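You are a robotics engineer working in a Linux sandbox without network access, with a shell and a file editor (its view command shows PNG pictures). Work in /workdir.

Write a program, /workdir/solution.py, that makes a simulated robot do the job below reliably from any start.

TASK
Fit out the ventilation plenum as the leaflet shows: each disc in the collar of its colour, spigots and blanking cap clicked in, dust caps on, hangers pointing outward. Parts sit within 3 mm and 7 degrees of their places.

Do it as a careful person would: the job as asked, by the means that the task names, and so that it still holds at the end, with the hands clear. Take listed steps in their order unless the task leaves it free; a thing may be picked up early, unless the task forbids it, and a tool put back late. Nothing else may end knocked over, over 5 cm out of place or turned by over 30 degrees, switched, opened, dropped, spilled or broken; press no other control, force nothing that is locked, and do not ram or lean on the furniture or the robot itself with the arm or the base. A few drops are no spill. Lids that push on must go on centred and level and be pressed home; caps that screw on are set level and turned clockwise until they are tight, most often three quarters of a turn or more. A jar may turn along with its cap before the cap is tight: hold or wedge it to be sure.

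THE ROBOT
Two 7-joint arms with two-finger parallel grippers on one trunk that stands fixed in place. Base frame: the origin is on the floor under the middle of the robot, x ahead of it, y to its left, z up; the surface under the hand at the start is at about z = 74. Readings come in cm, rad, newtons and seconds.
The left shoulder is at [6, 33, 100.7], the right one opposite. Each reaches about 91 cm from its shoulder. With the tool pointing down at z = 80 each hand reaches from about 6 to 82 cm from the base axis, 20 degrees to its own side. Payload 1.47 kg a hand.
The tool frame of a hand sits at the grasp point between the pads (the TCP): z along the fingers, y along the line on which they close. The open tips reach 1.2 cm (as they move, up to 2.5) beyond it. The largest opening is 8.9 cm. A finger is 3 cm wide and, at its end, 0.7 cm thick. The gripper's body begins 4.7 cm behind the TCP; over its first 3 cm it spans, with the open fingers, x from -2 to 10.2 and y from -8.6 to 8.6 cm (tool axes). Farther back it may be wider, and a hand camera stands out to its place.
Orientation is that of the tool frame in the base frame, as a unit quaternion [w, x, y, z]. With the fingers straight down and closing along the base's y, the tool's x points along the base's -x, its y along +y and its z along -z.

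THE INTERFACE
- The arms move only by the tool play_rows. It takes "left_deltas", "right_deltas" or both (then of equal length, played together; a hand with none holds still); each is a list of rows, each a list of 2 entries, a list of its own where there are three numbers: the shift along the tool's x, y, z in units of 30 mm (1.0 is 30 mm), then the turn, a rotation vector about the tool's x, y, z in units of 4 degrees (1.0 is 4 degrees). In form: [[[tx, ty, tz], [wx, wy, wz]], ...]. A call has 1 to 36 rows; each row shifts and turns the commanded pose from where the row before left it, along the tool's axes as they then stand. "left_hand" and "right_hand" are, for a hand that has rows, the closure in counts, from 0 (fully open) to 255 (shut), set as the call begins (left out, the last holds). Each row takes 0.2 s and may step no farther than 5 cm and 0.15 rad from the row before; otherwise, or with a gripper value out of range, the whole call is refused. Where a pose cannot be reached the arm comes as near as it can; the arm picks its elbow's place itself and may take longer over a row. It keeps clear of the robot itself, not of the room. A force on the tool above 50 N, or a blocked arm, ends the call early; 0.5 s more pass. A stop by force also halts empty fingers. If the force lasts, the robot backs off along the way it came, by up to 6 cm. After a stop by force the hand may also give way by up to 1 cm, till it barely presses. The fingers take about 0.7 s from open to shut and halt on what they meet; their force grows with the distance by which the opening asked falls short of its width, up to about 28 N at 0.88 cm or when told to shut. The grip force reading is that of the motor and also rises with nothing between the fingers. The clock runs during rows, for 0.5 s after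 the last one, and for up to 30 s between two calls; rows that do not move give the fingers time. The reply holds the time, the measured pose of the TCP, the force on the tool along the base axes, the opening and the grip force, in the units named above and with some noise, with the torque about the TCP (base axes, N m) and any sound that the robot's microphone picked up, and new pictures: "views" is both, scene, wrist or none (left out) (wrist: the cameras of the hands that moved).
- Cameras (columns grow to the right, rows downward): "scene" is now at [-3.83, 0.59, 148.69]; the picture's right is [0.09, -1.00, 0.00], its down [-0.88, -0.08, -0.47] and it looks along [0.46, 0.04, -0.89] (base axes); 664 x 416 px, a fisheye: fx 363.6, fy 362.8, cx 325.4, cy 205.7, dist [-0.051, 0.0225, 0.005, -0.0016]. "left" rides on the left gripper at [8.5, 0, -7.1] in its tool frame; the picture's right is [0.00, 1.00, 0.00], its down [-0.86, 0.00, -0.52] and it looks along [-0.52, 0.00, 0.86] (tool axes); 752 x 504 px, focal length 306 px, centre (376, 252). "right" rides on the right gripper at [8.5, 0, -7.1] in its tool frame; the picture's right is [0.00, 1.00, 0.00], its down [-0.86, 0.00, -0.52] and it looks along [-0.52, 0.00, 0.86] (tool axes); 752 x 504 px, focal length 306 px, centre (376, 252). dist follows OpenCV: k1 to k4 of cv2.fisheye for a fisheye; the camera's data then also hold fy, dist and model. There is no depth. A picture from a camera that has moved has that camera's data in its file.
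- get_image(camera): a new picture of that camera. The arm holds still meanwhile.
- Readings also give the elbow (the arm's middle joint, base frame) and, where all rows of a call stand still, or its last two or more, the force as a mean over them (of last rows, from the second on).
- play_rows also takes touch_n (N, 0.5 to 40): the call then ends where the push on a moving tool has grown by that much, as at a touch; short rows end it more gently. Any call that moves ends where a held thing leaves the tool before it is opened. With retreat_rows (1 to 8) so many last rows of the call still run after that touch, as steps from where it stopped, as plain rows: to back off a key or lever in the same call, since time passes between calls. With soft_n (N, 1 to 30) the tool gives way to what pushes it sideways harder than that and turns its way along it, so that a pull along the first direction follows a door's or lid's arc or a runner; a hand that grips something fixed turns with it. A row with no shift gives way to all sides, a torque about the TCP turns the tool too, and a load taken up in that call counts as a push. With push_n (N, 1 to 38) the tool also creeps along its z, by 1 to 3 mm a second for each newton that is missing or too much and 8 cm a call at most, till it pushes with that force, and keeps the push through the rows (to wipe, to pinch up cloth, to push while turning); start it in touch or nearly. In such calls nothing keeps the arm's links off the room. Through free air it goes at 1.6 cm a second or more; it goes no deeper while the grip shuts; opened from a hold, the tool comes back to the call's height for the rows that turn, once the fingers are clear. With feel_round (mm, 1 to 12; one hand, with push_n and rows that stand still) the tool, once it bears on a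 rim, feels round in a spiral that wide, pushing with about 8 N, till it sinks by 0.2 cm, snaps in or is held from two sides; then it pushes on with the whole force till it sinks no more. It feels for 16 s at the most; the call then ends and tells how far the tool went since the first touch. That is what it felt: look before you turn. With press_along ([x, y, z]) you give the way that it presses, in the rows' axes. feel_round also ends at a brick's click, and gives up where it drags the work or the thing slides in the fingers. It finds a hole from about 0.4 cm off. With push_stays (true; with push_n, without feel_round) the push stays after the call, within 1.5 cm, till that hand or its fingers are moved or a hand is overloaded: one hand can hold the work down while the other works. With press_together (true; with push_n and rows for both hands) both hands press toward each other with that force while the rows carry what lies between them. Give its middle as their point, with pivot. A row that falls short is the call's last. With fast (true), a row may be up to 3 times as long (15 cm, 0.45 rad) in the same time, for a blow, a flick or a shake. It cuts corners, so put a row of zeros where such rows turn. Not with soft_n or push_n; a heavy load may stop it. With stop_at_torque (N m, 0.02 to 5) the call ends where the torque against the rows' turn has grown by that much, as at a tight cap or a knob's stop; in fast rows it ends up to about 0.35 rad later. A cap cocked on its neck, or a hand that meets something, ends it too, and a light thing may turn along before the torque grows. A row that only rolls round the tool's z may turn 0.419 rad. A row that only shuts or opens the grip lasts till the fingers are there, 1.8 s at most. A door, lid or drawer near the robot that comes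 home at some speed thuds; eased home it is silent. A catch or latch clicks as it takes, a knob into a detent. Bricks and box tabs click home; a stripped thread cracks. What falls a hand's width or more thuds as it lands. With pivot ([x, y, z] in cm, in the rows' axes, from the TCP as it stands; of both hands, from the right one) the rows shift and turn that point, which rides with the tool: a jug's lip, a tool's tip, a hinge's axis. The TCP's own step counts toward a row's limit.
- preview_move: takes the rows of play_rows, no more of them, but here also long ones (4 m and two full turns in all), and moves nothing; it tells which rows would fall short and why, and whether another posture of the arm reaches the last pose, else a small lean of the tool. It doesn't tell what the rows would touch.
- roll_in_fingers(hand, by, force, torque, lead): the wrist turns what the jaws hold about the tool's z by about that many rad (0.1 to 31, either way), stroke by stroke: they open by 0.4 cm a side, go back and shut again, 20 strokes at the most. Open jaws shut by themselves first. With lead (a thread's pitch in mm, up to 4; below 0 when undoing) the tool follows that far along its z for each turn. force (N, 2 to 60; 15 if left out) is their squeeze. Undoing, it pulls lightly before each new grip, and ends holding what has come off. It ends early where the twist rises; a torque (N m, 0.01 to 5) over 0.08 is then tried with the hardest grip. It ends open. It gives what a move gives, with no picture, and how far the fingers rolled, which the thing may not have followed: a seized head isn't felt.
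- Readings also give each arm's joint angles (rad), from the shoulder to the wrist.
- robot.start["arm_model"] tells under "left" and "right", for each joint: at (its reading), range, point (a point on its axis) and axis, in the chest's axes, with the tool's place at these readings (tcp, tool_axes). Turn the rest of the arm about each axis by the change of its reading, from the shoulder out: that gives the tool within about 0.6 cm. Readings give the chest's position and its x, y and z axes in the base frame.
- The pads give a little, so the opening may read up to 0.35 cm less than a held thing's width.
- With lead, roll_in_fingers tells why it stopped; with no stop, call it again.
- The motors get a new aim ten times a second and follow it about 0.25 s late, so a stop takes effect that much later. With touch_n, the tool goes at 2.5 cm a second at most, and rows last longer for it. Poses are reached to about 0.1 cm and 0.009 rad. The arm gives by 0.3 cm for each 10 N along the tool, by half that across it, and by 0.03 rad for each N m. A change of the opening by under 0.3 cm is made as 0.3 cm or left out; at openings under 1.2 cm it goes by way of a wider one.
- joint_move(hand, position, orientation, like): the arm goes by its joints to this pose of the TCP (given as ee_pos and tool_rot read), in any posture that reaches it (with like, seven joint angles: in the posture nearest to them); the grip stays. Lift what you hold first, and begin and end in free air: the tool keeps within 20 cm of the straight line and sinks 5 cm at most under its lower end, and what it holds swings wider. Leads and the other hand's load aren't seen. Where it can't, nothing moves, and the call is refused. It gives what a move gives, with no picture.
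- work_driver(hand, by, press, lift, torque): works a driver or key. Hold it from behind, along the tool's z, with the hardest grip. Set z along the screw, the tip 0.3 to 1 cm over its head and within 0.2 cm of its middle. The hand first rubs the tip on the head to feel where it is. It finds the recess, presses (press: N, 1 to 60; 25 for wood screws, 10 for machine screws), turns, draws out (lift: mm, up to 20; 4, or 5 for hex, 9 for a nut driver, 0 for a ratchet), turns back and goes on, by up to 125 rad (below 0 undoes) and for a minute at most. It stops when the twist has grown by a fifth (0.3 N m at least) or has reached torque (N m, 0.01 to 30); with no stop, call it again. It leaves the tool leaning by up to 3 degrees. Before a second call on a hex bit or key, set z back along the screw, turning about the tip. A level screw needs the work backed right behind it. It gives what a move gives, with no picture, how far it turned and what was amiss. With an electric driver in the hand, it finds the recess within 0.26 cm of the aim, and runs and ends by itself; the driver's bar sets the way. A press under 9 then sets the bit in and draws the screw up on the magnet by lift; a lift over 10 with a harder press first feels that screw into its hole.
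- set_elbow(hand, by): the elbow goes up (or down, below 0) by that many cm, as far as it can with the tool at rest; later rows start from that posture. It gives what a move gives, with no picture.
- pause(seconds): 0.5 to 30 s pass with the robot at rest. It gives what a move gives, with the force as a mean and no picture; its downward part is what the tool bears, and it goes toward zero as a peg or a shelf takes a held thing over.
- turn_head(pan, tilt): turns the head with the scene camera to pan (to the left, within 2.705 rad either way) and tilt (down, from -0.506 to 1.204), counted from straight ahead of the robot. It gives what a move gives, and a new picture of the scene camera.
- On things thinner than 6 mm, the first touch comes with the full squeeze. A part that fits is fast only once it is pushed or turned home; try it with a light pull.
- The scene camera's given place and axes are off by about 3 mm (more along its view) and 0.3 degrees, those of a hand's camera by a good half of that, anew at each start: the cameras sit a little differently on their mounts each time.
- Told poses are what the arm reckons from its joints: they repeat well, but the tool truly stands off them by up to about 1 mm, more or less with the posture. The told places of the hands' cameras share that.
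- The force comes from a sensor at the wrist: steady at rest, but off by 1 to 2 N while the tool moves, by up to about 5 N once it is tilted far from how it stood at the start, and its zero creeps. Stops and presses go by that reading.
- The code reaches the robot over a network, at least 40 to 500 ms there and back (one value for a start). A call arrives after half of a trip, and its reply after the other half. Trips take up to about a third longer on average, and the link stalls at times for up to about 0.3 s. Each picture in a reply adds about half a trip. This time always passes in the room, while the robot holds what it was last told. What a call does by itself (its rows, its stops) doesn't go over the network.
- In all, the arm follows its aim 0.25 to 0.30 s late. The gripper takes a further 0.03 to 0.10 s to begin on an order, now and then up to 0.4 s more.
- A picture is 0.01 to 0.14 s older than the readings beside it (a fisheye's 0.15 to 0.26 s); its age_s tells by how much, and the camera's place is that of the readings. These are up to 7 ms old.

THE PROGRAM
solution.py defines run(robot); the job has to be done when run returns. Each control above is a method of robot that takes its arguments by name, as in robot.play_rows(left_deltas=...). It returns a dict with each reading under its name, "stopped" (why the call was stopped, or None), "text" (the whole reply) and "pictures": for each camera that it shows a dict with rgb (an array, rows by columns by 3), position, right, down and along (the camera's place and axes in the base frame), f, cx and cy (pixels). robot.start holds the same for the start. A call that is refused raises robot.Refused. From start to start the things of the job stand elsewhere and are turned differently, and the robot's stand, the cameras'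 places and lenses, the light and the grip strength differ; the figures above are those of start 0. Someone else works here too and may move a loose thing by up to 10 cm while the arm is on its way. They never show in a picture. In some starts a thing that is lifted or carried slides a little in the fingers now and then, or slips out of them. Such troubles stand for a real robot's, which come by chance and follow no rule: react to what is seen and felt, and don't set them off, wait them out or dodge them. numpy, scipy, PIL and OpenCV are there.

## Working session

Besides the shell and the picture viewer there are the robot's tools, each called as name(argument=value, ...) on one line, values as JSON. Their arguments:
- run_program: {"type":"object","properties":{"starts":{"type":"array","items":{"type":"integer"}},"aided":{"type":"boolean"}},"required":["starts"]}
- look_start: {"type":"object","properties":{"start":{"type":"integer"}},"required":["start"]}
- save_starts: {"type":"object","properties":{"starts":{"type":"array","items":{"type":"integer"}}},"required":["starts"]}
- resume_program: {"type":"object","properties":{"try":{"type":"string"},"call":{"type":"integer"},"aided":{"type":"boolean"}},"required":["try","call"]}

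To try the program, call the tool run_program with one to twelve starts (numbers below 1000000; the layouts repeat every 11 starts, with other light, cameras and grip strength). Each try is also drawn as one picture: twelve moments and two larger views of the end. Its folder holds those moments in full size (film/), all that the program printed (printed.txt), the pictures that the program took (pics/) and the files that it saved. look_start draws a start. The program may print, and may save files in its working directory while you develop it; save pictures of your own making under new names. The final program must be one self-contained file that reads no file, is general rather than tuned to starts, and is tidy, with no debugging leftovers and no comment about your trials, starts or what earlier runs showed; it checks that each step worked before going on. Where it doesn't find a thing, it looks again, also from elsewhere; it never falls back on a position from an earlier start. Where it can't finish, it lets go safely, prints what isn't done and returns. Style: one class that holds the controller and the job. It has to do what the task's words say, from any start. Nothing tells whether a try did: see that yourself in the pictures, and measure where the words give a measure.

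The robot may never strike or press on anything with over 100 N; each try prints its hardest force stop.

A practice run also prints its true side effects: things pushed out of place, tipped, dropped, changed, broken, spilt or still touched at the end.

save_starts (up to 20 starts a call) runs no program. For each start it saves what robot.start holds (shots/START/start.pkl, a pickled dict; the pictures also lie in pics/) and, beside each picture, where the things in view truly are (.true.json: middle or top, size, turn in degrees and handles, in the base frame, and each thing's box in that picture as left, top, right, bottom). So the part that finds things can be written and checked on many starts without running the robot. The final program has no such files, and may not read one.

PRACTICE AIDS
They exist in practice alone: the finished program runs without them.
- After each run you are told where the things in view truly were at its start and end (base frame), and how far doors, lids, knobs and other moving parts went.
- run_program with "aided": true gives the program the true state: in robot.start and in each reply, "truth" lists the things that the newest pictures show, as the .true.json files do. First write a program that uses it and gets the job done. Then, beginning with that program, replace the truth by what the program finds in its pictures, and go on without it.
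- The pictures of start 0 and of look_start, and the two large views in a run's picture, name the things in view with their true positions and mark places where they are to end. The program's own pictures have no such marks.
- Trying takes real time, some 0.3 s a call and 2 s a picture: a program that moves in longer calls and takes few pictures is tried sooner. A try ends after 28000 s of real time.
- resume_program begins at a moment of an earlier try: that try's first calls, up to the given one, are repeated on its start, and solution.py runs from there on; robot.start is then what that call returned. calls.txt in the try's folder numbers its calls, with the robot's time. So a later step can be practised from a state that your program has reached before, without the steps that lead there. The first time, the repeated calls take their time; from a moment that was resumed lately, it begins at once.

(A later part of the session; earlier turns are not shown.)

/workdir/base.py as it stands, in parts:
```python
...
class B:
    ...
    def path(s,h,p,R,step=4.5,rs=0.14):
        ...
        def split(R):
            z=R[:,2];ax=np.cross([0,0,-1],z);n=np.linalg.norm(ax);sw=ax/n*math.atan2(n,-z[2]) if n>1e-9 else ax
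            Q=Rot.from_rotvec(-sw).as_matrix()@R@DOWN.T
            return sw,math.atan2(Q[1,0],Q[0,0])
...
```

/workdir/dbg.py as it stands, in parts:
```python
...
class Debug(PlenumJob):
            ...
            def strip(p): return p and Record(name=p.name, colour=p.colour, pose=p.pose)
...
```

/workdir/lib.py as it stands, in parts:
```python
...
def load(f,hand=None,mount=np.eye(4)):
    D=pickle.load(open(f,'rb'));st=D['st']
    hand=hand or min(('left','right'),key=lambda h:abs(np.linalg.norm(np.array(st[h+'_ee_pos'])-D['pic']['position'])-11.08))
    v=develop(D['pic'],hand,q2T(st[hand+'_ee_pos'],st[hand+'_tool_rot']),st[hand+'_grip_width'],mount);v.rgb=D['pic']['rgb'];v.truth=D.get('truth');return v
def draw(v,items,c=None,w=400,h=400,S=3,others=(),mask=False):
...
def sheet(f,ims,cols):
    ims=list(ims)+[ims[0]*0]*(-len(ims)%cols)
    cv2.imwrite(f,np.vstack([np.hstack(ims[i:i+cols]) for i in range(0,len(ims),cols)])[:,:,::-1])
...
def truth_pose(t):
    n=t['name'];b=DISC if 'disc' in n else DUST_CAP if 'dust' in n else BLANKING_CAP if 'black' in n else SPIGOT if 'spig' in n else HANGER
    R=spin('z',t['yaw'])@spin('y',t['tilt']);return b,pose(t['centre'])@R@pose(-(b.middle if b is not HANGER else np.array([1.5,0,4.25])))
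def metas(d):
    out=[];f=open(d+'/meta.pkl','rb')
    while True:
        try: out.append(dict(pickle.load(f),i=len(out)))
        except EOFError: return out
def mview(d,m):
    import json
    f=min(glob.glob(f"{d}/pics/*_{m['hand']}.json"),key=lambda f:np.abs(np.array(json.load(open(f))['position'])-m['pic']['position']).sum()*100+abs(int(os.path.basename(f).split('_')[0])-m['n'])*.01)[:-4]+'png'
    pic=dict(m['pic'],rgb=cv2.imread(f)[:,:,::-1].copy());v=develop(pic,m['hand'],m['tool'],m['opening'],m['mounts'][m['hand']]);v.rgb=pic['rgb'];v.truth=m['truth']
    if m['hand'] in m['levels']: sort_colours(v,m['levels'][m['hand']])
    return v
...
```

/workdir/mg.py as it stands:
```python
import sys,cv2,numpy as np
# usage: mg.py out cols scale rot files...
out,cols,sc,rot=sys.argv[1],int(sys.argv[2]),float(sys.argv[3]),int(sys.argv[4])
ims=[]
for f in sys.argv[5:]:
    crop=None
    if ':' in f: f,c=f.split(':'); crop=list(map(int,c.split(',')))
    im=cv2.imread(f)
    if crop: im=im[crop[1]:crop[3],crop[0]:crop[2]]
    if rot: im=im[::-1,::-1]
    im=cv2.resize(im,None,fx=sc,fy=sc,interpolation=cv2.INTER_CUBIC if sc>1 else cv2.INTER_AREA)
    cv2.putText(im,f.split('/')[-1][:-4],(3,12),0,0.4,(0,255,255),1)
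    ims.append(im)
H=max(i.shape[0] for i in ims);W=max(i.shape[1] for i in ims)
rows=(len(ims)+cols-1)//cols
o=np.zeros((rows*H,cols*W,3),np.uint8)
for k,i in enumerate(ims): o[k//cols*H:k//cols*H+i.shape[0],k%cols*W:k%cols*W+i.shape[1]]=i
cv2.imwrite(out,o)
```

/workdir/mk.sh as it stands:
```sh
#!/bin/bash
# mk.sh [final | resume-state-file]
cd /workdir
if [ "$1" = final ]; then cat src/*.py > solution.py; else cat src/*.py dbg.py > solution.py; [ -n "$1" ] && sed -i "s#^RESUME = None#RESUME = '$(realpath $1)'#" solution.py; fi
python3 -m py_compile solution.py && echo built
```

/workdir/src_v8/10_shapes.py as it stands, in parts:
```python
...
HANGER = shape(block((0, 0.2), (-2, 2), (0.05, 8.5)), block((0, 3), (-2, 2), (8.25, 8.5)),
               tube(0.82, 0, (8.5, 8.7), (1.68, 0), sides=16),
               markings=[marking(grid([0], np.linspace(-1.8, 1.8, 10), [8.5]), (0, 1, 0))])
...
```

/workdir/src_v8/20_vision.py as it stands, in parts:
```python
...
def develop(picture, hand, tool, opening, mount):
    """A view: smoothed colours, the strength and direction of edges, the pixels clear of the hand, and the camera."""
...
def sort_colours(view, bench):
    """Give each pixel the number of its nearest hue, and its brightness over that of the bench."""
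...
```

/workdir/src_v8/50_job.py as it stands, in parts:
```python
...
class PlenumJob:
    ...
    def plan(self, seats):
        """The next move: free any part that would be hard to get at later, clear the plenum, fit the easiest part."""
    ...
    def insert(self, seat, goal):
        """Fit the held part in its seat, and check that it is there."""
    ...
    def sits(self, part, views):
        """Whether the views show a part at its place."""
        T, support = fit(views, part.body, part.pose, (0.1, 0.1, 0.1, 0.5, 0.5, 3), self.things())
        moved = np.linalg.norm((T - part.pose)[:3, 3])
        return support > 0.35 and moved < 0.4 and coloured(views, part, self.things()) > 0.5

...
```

```bash
cd /workdir; cat > u27.py <<'E'
import re,glob,sys,numpy as np
for f in sorted(glob.glob('runs/*/log.txt')):
    if f[5:8]<sys.argv[1]: continue
    on=False;line=''
    for l in open(f):
        s=l[12:].strip()
        if s.startswith('insert('): on='hanger' in s;line=f[5:-8]+' '+l[:4].strip();home=None
        if not on: continue
        if s.startswith('prior'):
            m=re.search(r'err \[(.*)\] yaw (\S+) tilt (\S+)',s);line+=f" P{[round(float(x)*10) for x in m[1].split()]}t{m[3]}".replace(', ',',') if m else ' P?'
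        elif s.startswith('in_hand'):
            m=re.search(r'in_hand \[(.*?)\].*err \[(.*)\] yaw (\S+) tilt (\S+)',s)
            if m: line+=f" x{float(m[1].split()[0]):.0f} H{[round(float(x)*10) for x in m[2].split()]}t{m[4]}".replace(', ',',')
        elif s.startswith('= line_up'):
            m=re.search(r'\((\S+),(\S+),(\S+) y\S+ t(\S+)\)',s);home=np.array(m.groups()[:3],float);line+=f" {'+' if 0 else ''}L{180-float(m[4]):.0f}"
        elif s.startswith('. play') and ('touch_n' in s or 'push_n' in s) and home is not None:
            m=re.search(r'> (\w) \[(.*?)\] F\[(.*?)\]',s);p=np.array(m[2].split(),float);F=np.array(m[3].split(','),float)
            line+=f" {'F' if 'feel' in s else 't' if 'touch_n' in s else 'p'}{p[2]-home[2]:.1f}"+(f'{np.round(F).astype(int).tolist()}'.replace(', ',',') if 'push_n' in s else '')+('!' if 'limit' in s else '')
        elif s.startswith('fit') and line.endswith('S'): line+=s.split('sup ')[1][1:]
        elif s.startswith('sits('): line+=' S'
        elif s.startswith('TRUE') and 'col' in s:
            m=re.search(r'err \[(.*)\] yaw (\S+) tilt (\S+) col (\S+)',s);line+=f" E{[round(float(x)*10) for x in m[1].split()]}c{m[4]}".replace(', ',',')
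        elif s.startswith(('plan(','do_step','= do_step','!!','look_around')): print(line+(' '+s[:50] if s[:2]=='!!' else ''));on=False
E
python3 u27.py 018 | sed 's/_start/s/' | cut -c1-230; ls runs/027_start43/pics | grep png | sed -n 14,24p; ls runs/027_start38/pics | grep png | sed -n 14,22p
```

```text
018s3 139 P[0,0,-1]t0.1/3 x5 H[0,0,-2]t0.4/3 L37 t3.3 t3.3 F-0.3[0,1,1] t-0.3 p-0.3[-2,0,4] S.51 E[0,2,0]c1.00
018s3 171 P[0,1,-1]t0.3/3 x5 H[0,1,-2]t0.3/3 L37 t3.3 t3.3 F-0.3[0,-1,1] t-0.3 p-0.3[-1,-1,3] S.53 E[1,-1,0]c0.73
018s4 75 P[0,0,-3]t0.0/1 x5 H[0,-4,-2]t0.2/1 L37 t0.7 t-0.1 p-0.1[-1,-1,4] S.52 E[-1,2,0]c1.00
018s4 105 P[0,0,-1]t0.4/0 x-5 H[0,0,-4]t0.4/0 L32 t-0.2 p-0.5[2,-2,5] S.72 E[0,0,0]c1.00
018s6 73 P[1,0,-3]t0.2/1 x5 H[0,1,-3]t2.8/1 L34 t-0.0 p-0.3[-1,3,4] S.43 E[0,-1,0]c0.87
018s6 87 P[0,0,-2]t0.3/1 x5 H[0,-2,-2]t3.5/1 L34 t3.4 t3.4 F-0.2[0,0,0] t-0.2 p-0.2[-1,-2,4] S.45 E[0,2,0]c1.00
019s11 78 P[0,1,0]t0.1/4 x5 H[0,1,1]t0.6/4 L37 t3.7 p3.7[-4,1,10] F0.1[0,0,0] t0.1 p0.1[-1,0,2] S.52 E[0,-1,1]c0.75
019s11 111 P[0,3,-1]t0.3/1 x4 H[0,0,-1]t0.6/1 L32 t-0.0 p-0.0[-2,-1,4] S.51 E[0,2,1]c0.99
019s15 104 !! line_up: RuntimeError('the part left the finger
019s15 126 !! line_up: RuntimeError('the part left the finger
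019s15 152 P[0,-1,0]t0.1/2 x-6 H[0,-1,0]t1.1/2 L53 t-0.3 p-0.9[-1,-3,5] S.40 E[-1,1,0]c0.96
019s15 192 P[0,-2,-2]t0.4/3 x-4 H[0,-2,-2]t0.4/3 L32 t3.4 p1.5[-1,-3,0] p-0.1[0,-2,0] S.74 E[0,-2,0]c1.00
019s18 91 P[0,-1,-4]t0.4/1 x5 H[-1,-1,-4]t0.9/1 L37 t-0.2 p-0.2[0,-4,6] S.42 E[0,2,0]c1.00
019s18 115 P[0,0,-3]t0.2/0 x5 H[0,0,-3]t0.2/0 L37 t-0.3 p-0.3[-1,0,3] S.60 E[0,-1,0]c0.88
020s12 60 P[0,2,-2]t0.3/1 x5 H[0,2,-3]t0.8/1 L37 t3.0! p0.9[2,0,0] p0.2[2,1,0] S.48 E[0,2,1]c0.98
020s12 84 P[-1,-1,-3]t0.5/1 x5 H[-1,1,-3]t2.9/1 L34 t3.2 p3.2[-4,-1,10] F-0.4[-2,0,-1] t-0.3 p-0.4[-3,-2,4] S.46 E[-1,-2,1]c0.98
020s13 89 P[0,2,-3]t0.2/1 x5 H[0,0,-2]t3.0/1 L34 t2.9! p1.1[-1,-3,0] p0.5[0,-3,0] S.51 E[1,2,1]c0.99
020s13 134 P[0,-1,0]t0.4/3 x5 H[0,-1,0]t0.3/3 L37 t1.3 p0.5[-4,-2,4] p0.4[-4,-2,4] S.54 E[0,-1,1]c0.85
020s14 57 P[-1,1,-1]t0.2/1 x5 H[-1,2,-3]t0.1/1 L37 t-0.3 p-0.3[-2,-1,4] S.45 E[-2,2,0]c1.00
020s14 80 P[0,-1,-3]t0.2/0 x5 H[-1,-1,-2]t0.5/0 L37 t-0.2 p-0.2[0,0,4] S.53 E[-2,-1,0]c0.80
020s16 38 P[-1,-1,0]t0.2/1 x-6 H[-1,0,1]t0.8/1 L53 t0.2 p0.2[-2,-1,4] S.40 E[0,0,0]c0.97
020s16 53 P[-1,0,0]t0.2/1 x-6 H[0,0,0]t0.1/1 L47 t2.1 p0.7[-1,-2,1] p0.2[-1,-2,1] S.45 E[-1,2,0]c0.97
020s17 60 P[0,0,-2]t0.1/3 x5 H[0,-2,-3]t0.1/3 L37 t4.1 p4.1[-2,-3,10] F1.3[0,0,-1] t1.2 p1.2[-2,0,3] S.41 E[1,2,0]c0.99
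020s17 85 P[1,-3,1]t0.3/4 x5 H[1,1,0]t3.0/4 L34 t0.1 p0.1[-2,0,5] S.48 E[0,-1,0]c0.82
020s19 46 P[1,-1,-2]t0.4/1 x5 H[0,-1,-2]t0.2/1 L37 t-0.2 p-0.2[-1,1,5] S.50 E[0,0,1]c0.73
020s19 69 P[0,1,-1]t0.1/1 x5 H[0,2,-2]t0.7/1 L37 t-0.3 p-0.3[-2,-2,4] S.46 E[-1,3,1]c1.00
023s22 37 P[0,0,-1]t0.4/3 x4 H[0,0,-1]t0.3/3 L32 t3.1 p1.2[1,-2,0] p0.6[1,-3,0] S.52 E[-2,2,1]c0.99
023s22 53 P[0,0,-2]t0.3/0 x5 H[0,2,0]t2.7/0 L34 t3.5 p3.5[-1,0,9] F-0.1[0,-1,1] t-0.1 p-0.1[-1,0,3] S.49 E[-2,-1,1]c0.77
026s30 49 P[0,0,-3]t0.1/1 x5 H[0,0,-3]t0.1/1 L37 t-0.2 p-0.2[0,3,3] S.46 E[0,-2,0]c0.71
026s30 73 P[0,0,-3]t0.3/0 x5 H[0,0,-3]t0.4/0 L37 t-0.2 p-0.2[-2,3,4] S.50 E[-1,0,0]c1.00
026s31 60 P[0,0,-3]t0.3/1 x5 H[0,2,-2]t2.9/1 L34 t3.4 p3.4[-2,1,8] F-0.2[0,0,1] t-0.2 p-0.2[-2,0,5] S.52 E[-2,-1,0]c0.78
026s31 87 P[0,0,-2]t0.3/0 x5 H[-1,0,-2]t0.5/0 L37 t-0.2 p-0.2[1,1,4] S.56 E[0,2,0]c1.00
026s32 48 P[0,-1,-4]t0.3/1 x5 H[-1,1,-2]t3.4/1 L34 t1.1 p-0.2[-1,3,4] p-0.2[1,3,3] S.57 E[0,-1,-1]c0.77
026s32 73 P[0,-2,-2]t0.3/1 x5 H[0,-2,-2]t0.6/1 L37 t0.7 p-0.1[-1,-3,7] p-0.1[-1,-4,5] S.45 E[0,2,-1]c1.00
026s33 37 P[0,0,-1]t0.0/3 x5 H[0,0,-2]t0.5/3 L32 t3.4 p3.4[-2,-2,10] F0.3[1,2,-3] t0.1 p-0.0[2,1,4] S.44 E[0,2,0]c1.00
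026s33 64 P[0,2,-1]t0.3/4 x5 H[0,2,-2]t0.6/4 L37 t3.4 p3.4[-3,0,10] F-0.2[0,0,1] t-0.2 p-0.2[-2,1,6] S.56 E[0,-1,0]c0.72
026s34 74 P[0,-2,-3]t0.4/0 x5 H[0,-2,-3]t0.3/0 L37 t-0.1 p-0.1[0,0,4] S.56 E[-1,1,-1]c1.00
026s34 96 P[0,1,-3]t0.1/4 x5 H[0,1,-3]t0.2/4 L37 t3.0 p1.2[0,3,0] p0.8[0,3,2] S.47 E[0,-2,-1]c0.88
026s35 87 P[0,0,-2]t0.2/0 x5 H[0,0,-2]t0.2/0 L37 t-0.1 p-0.1[-2,0,4] S.53 E[0,1,0]c0.99
026s35 111 P[0,0,-2]t0.2/1 x5 H[0,1,-1]t3.3/1 L34 t3.4 p3.4[-3,1,9] F-0.2[0,0,0] t-0.2 p-0.2[-2,0,5] S.52 E[-1,-2,0]c0.81
027s36 58 P[1,0,-3]t0.2/0 x5 H[1,-3,-3]t0.2/0 L37 t-0.3 p-1.0[0,-2,0] S.48 E[1,2,-1]c1.00
027s36 80 P[1,-1,-3]t0.3/0 x5 H[1,0,-4]t2.6/0 L34 t-0.3 p-0.3[-2,2,4] S.52 E[-1,-1,-1]c0.80
027s37 37 P[0,0,-3]t0.3/0 x5 H[0,0,-3]t0.2/0 L37 t-0.3 p-0.3[0,1,4] S.51 E[0,1,0]c0.99
027s37 52 P[0,0,-1]t0.2/1 x-5 H[0,0,-1]t0.2/1 L37 t-0.1 p-0.1[-1,-1,5] S.53 E[0,-2,0]c0.97
027s38 38 P[-1,0,1]t0.3/2 x-6 H[-1,5,-1]t3.6/2 L48 t4.3 p4.3[-2,-3,10] F3.6[2,0,7] t3.4 P[-1,15,-4]t0.6/24 x-6 H[-1,20,-9]t2.4/24 L45 t3.9 p3.7[1,1,8] F-2.0[0,-1,2] t-0.3 p-2.0[0,-1,-1] S.38 E[-29,-86,57]c0.60
027s38 63 P[-1,2,3]t0.3/2 x-6 H[0,1,3]t0.3/2 L47 t0.4 p0.4[-2,1,9] p0.4[-1,1,5] S.72 E[-1,0,0]c0.99
027s39 63 P[1,-1,-2]t0.3/3 x5 H[0,-1,-2]t0.7/3 L37 t3.4 p3.4[-2,-1,9] F-0.2[1,1,0] t-0.2 p-0.2[0,0,4] S.46 E[-1,2,0]c0.99
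027s39 89 P[1,2,-1]t0.2/3 x5 H[1,2,-1]t0.4/3 L37 t3.5 p3.5[-3,1,8] F-0.1[-1,0,1] t-0.1 p-0.1[-2,0,5] S.42 E[-1,-1,0]c0.73
027s40 43 P[0,-2,-2]t0.1/1 x5 H[0,-2,-2]t0.5/1 L37 t-0.3 p-0.3[-1,0,4] S.56 E[1,-1,2]c0.81
027s40 65 P[-1,0,-1]t0.3/3 x5 H[0,0,-2]t0.6/3 L32 t2.9 p1.3[-1,-3,0] p0.6[-1,-4,0] S.46 E[1,2,2]c0.99
027s41 47 P[0,1,-2]t0.4/1 x5 H[0,0,-3]t0.1/1 L37 t-0.3 p-0.3[-1,1,5] S.48 E[1,-2,0]c0.86
027s41 73 P[0,-1,-3]t0.2/1 x5 H[0,-1,-3]t0.4/1 L37 t-0.1 p-0.1[-1,2,5] S.46 E[0,0,0]c0.99
027s42 60 P[0,0,-4]t0.1/0 x5 H[0,-1,-3]t0.2/0 L37 t-0.2 p-0.2[-1,-1,4] S.52 E[0,2,-1]c1.00
027s42 84 P[0,0,-4]t0.4/1 x5 H[1,1,0]t0.7/1 L37 t1.0 p0.1[-3,2,10] p0.1[-1,2,3] S.45 E[0,-1,-1]c0.74
027s43 49 P[0,0,-3]t0.2/0 x5 H[0,1,-3]t3.1/0 L34 t2.4 p2.4[-3,1,10] p2.4[-1,0,4] S.06 E[97,-53,57]c0.03 S.16 E[97,-53,57]c0.45 !! insert: RuntimeError('the part is not in its se
027s43 123 P[-1,-1,-2]t0.4/3 x5 H[-1,-2,-2]t0.9/3 L32 t-0.1 p-0.1[-1,-1,4] S.55 E[0,-2,0]c0.84
027s43 149 P[-1,-1,-4]t0.1/0 x5 H[0,-1,-4]t0.5/0 L37 t-0.3 p-0.3[-1,2,4] S.54 E[0,0,0]c0.99
037_left.png
040_left.png
045_right.png
059_left.png
066_left.png
074_left.png
078_left.png
080_left.png
083_left.png
085_left.png
087_left.png
036_left.png
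039_left.png
044_right.png
052_right.png
061_right.png
072_right.png
077_right.png
084_right.png
092_right.png
```

```bash
cd /workdir; sed -n 48,58p runs/027_start43/calls.txt; cat > solution.py <<'E'
def run(robot):
    def show(r,tag):
        print(tag,r['left_ee_pos'],r['left_contact_force'],r['left_grip_width'],[ (t['centre'],t['yaw'],t['tilt']) for t in r.get('truth',[]) if 'hanger' in t['name']],[l for l in r['text'].splitlines() if l.startswith('heard')])
    show(robot.get_image(camera='left'),'held')
    robot.get_image(camera='scene')
    S=[[0,0,0],[0,0,0]]
    show(robot.play_rows(left_deltas=[S],left_hand=99,views='wrist'),'opened')
    show(robot.play_rows(left_deltas=[S]*5,views='wrist'),'waited')
E
```

```text
48 99.3 s play_rows
49 101.4 s play_rows
50 107.2 s play_rows
51 107.4 s get_image
52 109.2 s play_rows
53 112.0 s play_rows
54 114.0 s play_rows
55 116.0 s play_rows
56 117.6 s play_rows
57 118.9 s play_rows
58 119.2 s get_image
```

resume_program(try="027_start43", call=55, aided=true)

```text
start 43: the program crashed; ended at 116 s after 1 calls; force stops 0; side effects: vp hanger0 is still touched; picture: runs/028_start43/film.png
truly, at the start (base frame, cm): green restrictor disc middle [48.2, -32.5, 75.1], turned -134.0 degrees; red dust cap middle [58.3, -48.5, 75.6], turned -24.0 degrees; red dust cap middle [67.4, -45.0, 75.6], turned 105.0 degrees; yellow restrictor disc middle [55.8, 32.6, 75.1], turned -12.0 degrees; red dust cap middle [65.7, 50.3, 75.6], turned -131.0 degrees; purple restrictor disc middle [47.6, 22.7, 75.1], turned -85.0 degrees; red dust cap middle [75.8, 22.4, 75.6], turned 97.0 degrees; orange restrictor disc middle [48.8, -44.9, 75.1], turned -5.0 degrees; red dust cap middle [60.9, -31.7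, 75.6], turned 60.0 degrees; hanger bracket middle [66.5, -22.6, 75.7], turned 2.0 degrees; hanger bracket middle [76.0, -30.2, 75.7], turned 173.0 degrees; duct spigot middle [64.7, 31.7, 76.7], turned 5.0 degrees; black blanking cap middle [81.9, 47.2, 75.6], turned -137.0 degrees; duct spigot middle [51.5, 43.3, 76.7], turned -113.0 degrees; duct spigot middle [56.9, 19.0, 76.7], turned 126.0 degrees; duct spigot middle [48.3, -22.9, 76.7], turned 134.0 degrees
truly, at the end (base frame, cm): green restrictor disc middle [48.2, -32.5, 75.1], turned -134.0 degrees; red dust cap middle [58.3, -48.5, 75.6], turned -24.0 degrees; red dust cap middle [67.4, -45.0, 75.6], turned 105.0 degrees; yellow restrictor disc middle [55.8, 32.6, 75.1], turned -12.0 degrees; purple restrictor disc middle [47.6, 22.7, 75.1], turned -85.0 degrees; red dust cap middle [75.8, 22.4, 75.6], turned 97.0 degrees; orange restrictor disc middle [48.8, -44.9, 75.1], turned -5.0 degrees; red dust cap middle [60.9, -31.7, 75.6], turned 60.0 degrees; hanger bracket middle [62.5, 14.3, 84.7], turned 90.0 degrees; hanger bracket middle [76.0, -30.2, 75.7], turned 173.0 degrees; black blanking cap middle [81.9, 47.2, 75.6], turned -137.0 degrees; duct spigot middle [51.5, 43.3, 76.7], turned -113.0 degrees; duct spigot middle [56.9, 19.0, 76.7], turned 126.0 degrees; duct spigot middle [48.3, -22.9, 76.7], turned 134.0 degrees; duct spigot middle [80.7, -44.4, 76.7], turned 58.0 degrees; leaflet middle [94.1, -6.9, 87.3], turned -94.0 degrees
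Traceback (most recent call last):
  File "solution.py", line 4, in run
    show(robot.get_image(camera='left'),'held')
    ~~~~^^^^^^^^^^^^^^^^^^^^^^^^^^^^^^^^^^^^^^^
  File "solution.py", line 3, in show
    print(tag,r['left_ee_pos'],r['left_contact_force'],r['left_grip_width'],[ (t['centre'],t['yaw'],t['tilt']) for t in r.get('truth',[]) if 'hanger' in t['name']],[l for l in r['text'].splitlines() if l.startswith('heard')])
              ~^^^^^^^^^^^^^^^
KeyError: 'left_ee_pos'
```

```bash
cd /workdir; cat > solution.py <<'E'
def run(robot):
    def show(r,tag):
        print(tag,r.get('left_ee_pos'),r.get('left_contact_force'),r.get('left_grip_width'),[ (t['centre'],t['yaw'],t['tilt']) for t in r.get('truth',[]) if 'hanger' in t['name']],[l for l in r['text'].splitlines() if l.startswith('heard')])
    show(robot.get_image(camera='left'),'held')
    robot.get_image(camera='scene')
    S=[[0,0,0],[0,0,0]]
    show(robot.play_rows(left_deltas=[S],left_hand=99,views='wrist'),'opened')
    show(robot.play_rows(left_deltas=[S]*5,views='wrist'),'waited')
E
```

```text
(no output)
```

resume_program(try="027_start43", call=55, aided=true)

```text
start 43: the program ran to its end; ended at 120 s after 4 calls; force stops 0; side effects: none; picture: runs/029_start43/film.png
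truly, at the start (base frame, cm): green restrictor disc middle [48.2, -32.5, 75.1], turned -134.0 degrees; red dust cap middle [58.3, -48.5, 75.6], turned -24.0 degrees; red dust cap middle [67.4, -45.0, 75.6], turned 105.0 degrees; yellow restrictor disc middle [55.8, 32.6, 75.1], turned -12.0 degrees; red dust cap middle [65.7, 50.3, 75.6], turned -131.0 degrees; purple restrictor disc middle [47.6, 22.7, 75.1], turned -85.0 degrees; red dust cap middle [75.8, 22.4, 75.6], turned 97.0 degrees; orange restrictor disc middle [48.8, -44.9, 75.1], turned -5.0 degrees; red dust cap middle [60.9, -31.7, 75.6], turned 60.0 degrees; hanger bracket middle [66.5, -22.6, 75.7], turned 2.0 degrees; hanger bracket middle [76.0, -30.2, 75.7], turned 173.0 degrees; duct spigot middle [64.7, 31.7, 76.7], turned 5.0 degrees; black blanking cap middle [81.9, 47.2, 75.6], turned -137.0 degrees; duct spigot middle [51.5, 43.3, 76.7], turned -113.0 degrees; duct spigot middle [56.9, 19.0, 76.7], turned 126.0 degrees; duct spigot middle [48.3, -22.9, 76.7], turned 134.0 degrees
truly, at the end (base frame, cm): green restrictor disc middle [48.2, -32.5, 75.1], turned -134.0 degrees; red dust cap middle [58.3, -48.5, 75.6], turned -24.0 degrees; red dust cap middle [67.4, -45.0, 75.6], turned 105.0 degrees; yellow restrictor disc middle [55.8, 32.6, 75.1], turned -12.0 degrees; red dust cap middle [65.7, 50.3, 75.6], turned -131.0 degrees; purple restrictor disc middle [47.6, 22.7, 75.1], turned -85.0 degrees; red dust cap middle [75.8, 22.4, 75.6], turned 97.0 degrees; orange restrictor disc middle [48.8, -44.9, 75.1], turned -5.0 degrees; red dust cap middle [60.9, -31.7, 75.6], turned 60.0 degrees; hanger bracket middle [61.8, 26.3, 75.5], turned -97.0 degrees; hanger bracket middle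 [76.0, -30.2, 75.7], turned 173.0 degrees; duct spigot middle [64.7, 33.8, 76.7], turned 10.0 degrees; black blanking cap middle [81.9, 47.2, 75.6], turned -137.0 degrees; duct spigot middle [51.5, 43.3, 76.7], turned -113.0 degrees; duct spigot middle [56.9, 19.0, 76.7], turned 126.0 degrees; duct spigot middle [48.3, -22.9, 76.7], turned 134.0 degrees
held None None None [([62.5, 14.3, 84.7], 90.0, 5), ([76.0, -30.2, 75.7], 173.0, 94)] []
opened [62.48, 12.67, 87.9] [-0.1, 0.4, -0.3] 5.44 [([62.1, 24.1, 76.8], -87.0, 112), ([76.0, -30.2, 75.7], 173.0, 94)] []
waited [62.49, 12.67, 87.91] [-0.2, 0.5, -0.3] 5.44 [([61.8, 26.3, 75.5], -97.0, 90), ([76.0, -30.2, 75.7], 173.0, 94)] ['heard: thud']
```

```bash
cd /workdir; ./mk.sh final; ls runs/029_start43/pics/*.png; f=($(ls runs/029_start43/pics/*_left.png | tail -3)); python3 mg.py v/a.png 2 1.6 0 runs/027_start43/pics/066_left.png:150,60,600,440 ${f[0]}:150,60,600,440 ${f[1]}:150,60,600,440 ${f[2]}:150,60,600,440
```

```text
built
runs/029_start43/pics/074_left.png
runs/029_start43/pics/075_scene.png
runs/029_start43/pics/076_left.png
runs/029_start43/pics/077_left.png
```

View /workdir/v/a.png

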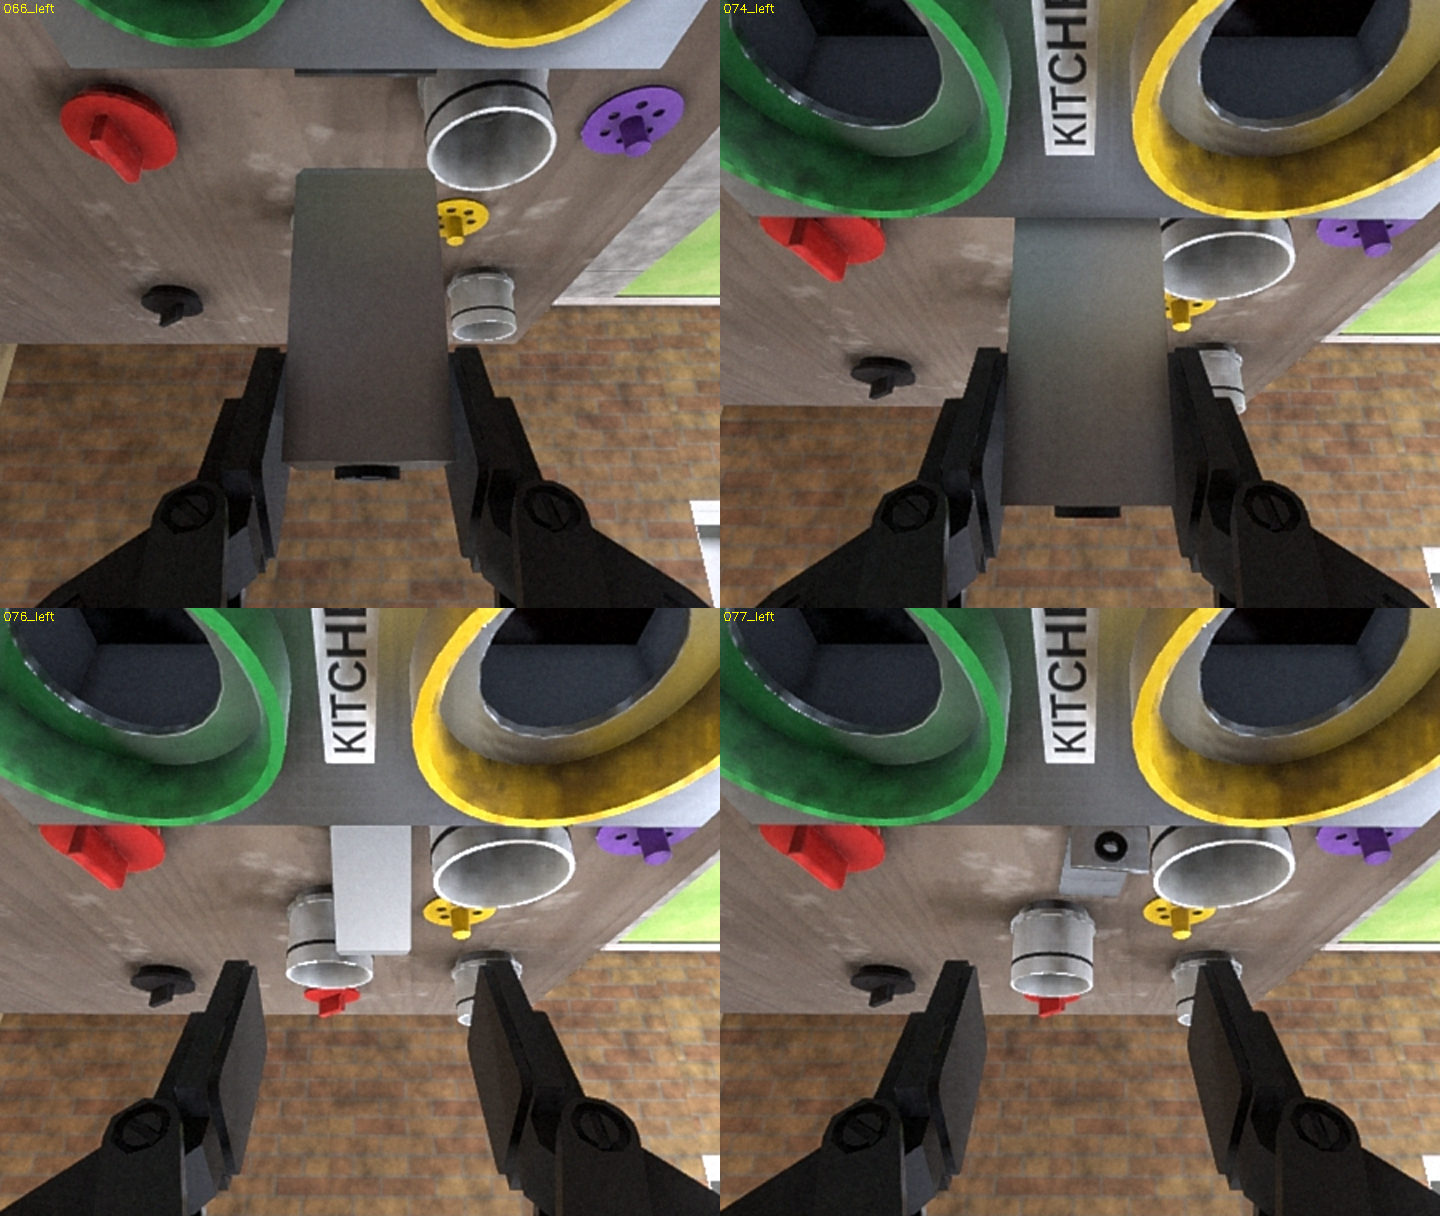

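```bash
cd /workdir; export OMP_NUM_THREADS=1 OPENBLAS_NUM_THREADS=1; cat > u28.py <<'E'
from lib import *
# collect hanger views: held and seated
out=[]
for d in sorted(glob.glob('runs/0[12]*')):
    if not os.path.exists(d+'/meta.pkl') or not glob.glob(d+'/pics/*.png'): continue
    try: ms=metas(d)
    except Exception as x: print(d,x);continue
    for m in ms:
        st=m['stack']
        if not m['truth'] or 'do_step' not in st: continue
        kind=None
        if m['held'] and m['held'][0]=='hanger': kind='held'
        elif st[-1]=='insert' and not m['held'] and not any(t[0]=='disc' and t[1][2,3]>80 for t in m['things']) and sum(t[0]=='hanger' for t in m['things'])<2 : kind='sits'
        if not kind: continue
        try: v=mview(d,m)
        except Exception as x: continue
        out.append(Record(d=d,m=m,v=v,kind=kind))
print(len(out),[ (k,sum(o.kind==k for o in out)) for k in ('held','sits')])
for o in out:
    ok,b=cv2.imencode('.png',o.v.rgb);o.png=b;del o.v
pickle.dump(out,open('hv.pkl','wb'))
E
python3 u28.py; cat > hl.py <<'E'
from lib import *
def hv():
    out=pickle.load(open('hv.pkl','rb'))
    for o in out:
        m=o.m;pic=dict(m['pic'],rgb=cv2.imdecode(o.png,1));v=develop(pic,m['hand'],m['tool'],m['opening'],m['mounts'][m['hand']]);v.rgb=pic['rgb'];sort_colours(v,m['levels'][m['hand']]);o.v=v
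        tcp=m['tool'][:3,3];o.t=min((t for t in m['truth'] if 'hanger' in t['name']),key=lambda t:np.linalg.norm(tcp-t['centre']),default=None);o.tag=o.d[5:].replace('_start','s')+':'+str(m['n'])
        yield o
E
cat > u29.py <<'E'
from hl import *
ims=[]
for o in hv():
    if o.kind=='held' and o.t and o.t['tilt']<=1 and len(ims)<12 and o.d>'runs/023':
        b,T=truth_pose(dict(o.t,tilt=0));im=draw(o.v,[(HANGER,T)],w=380,h=480,S=2);cv2.putText(im,o.tag,(3,14),0,.5,(255,255,0),1);ims.append(im)
sheet('v/a.png',ims,4)
E
python3 u29.py
```

```text
114 [('held', 56), ('sits', 58)]
```

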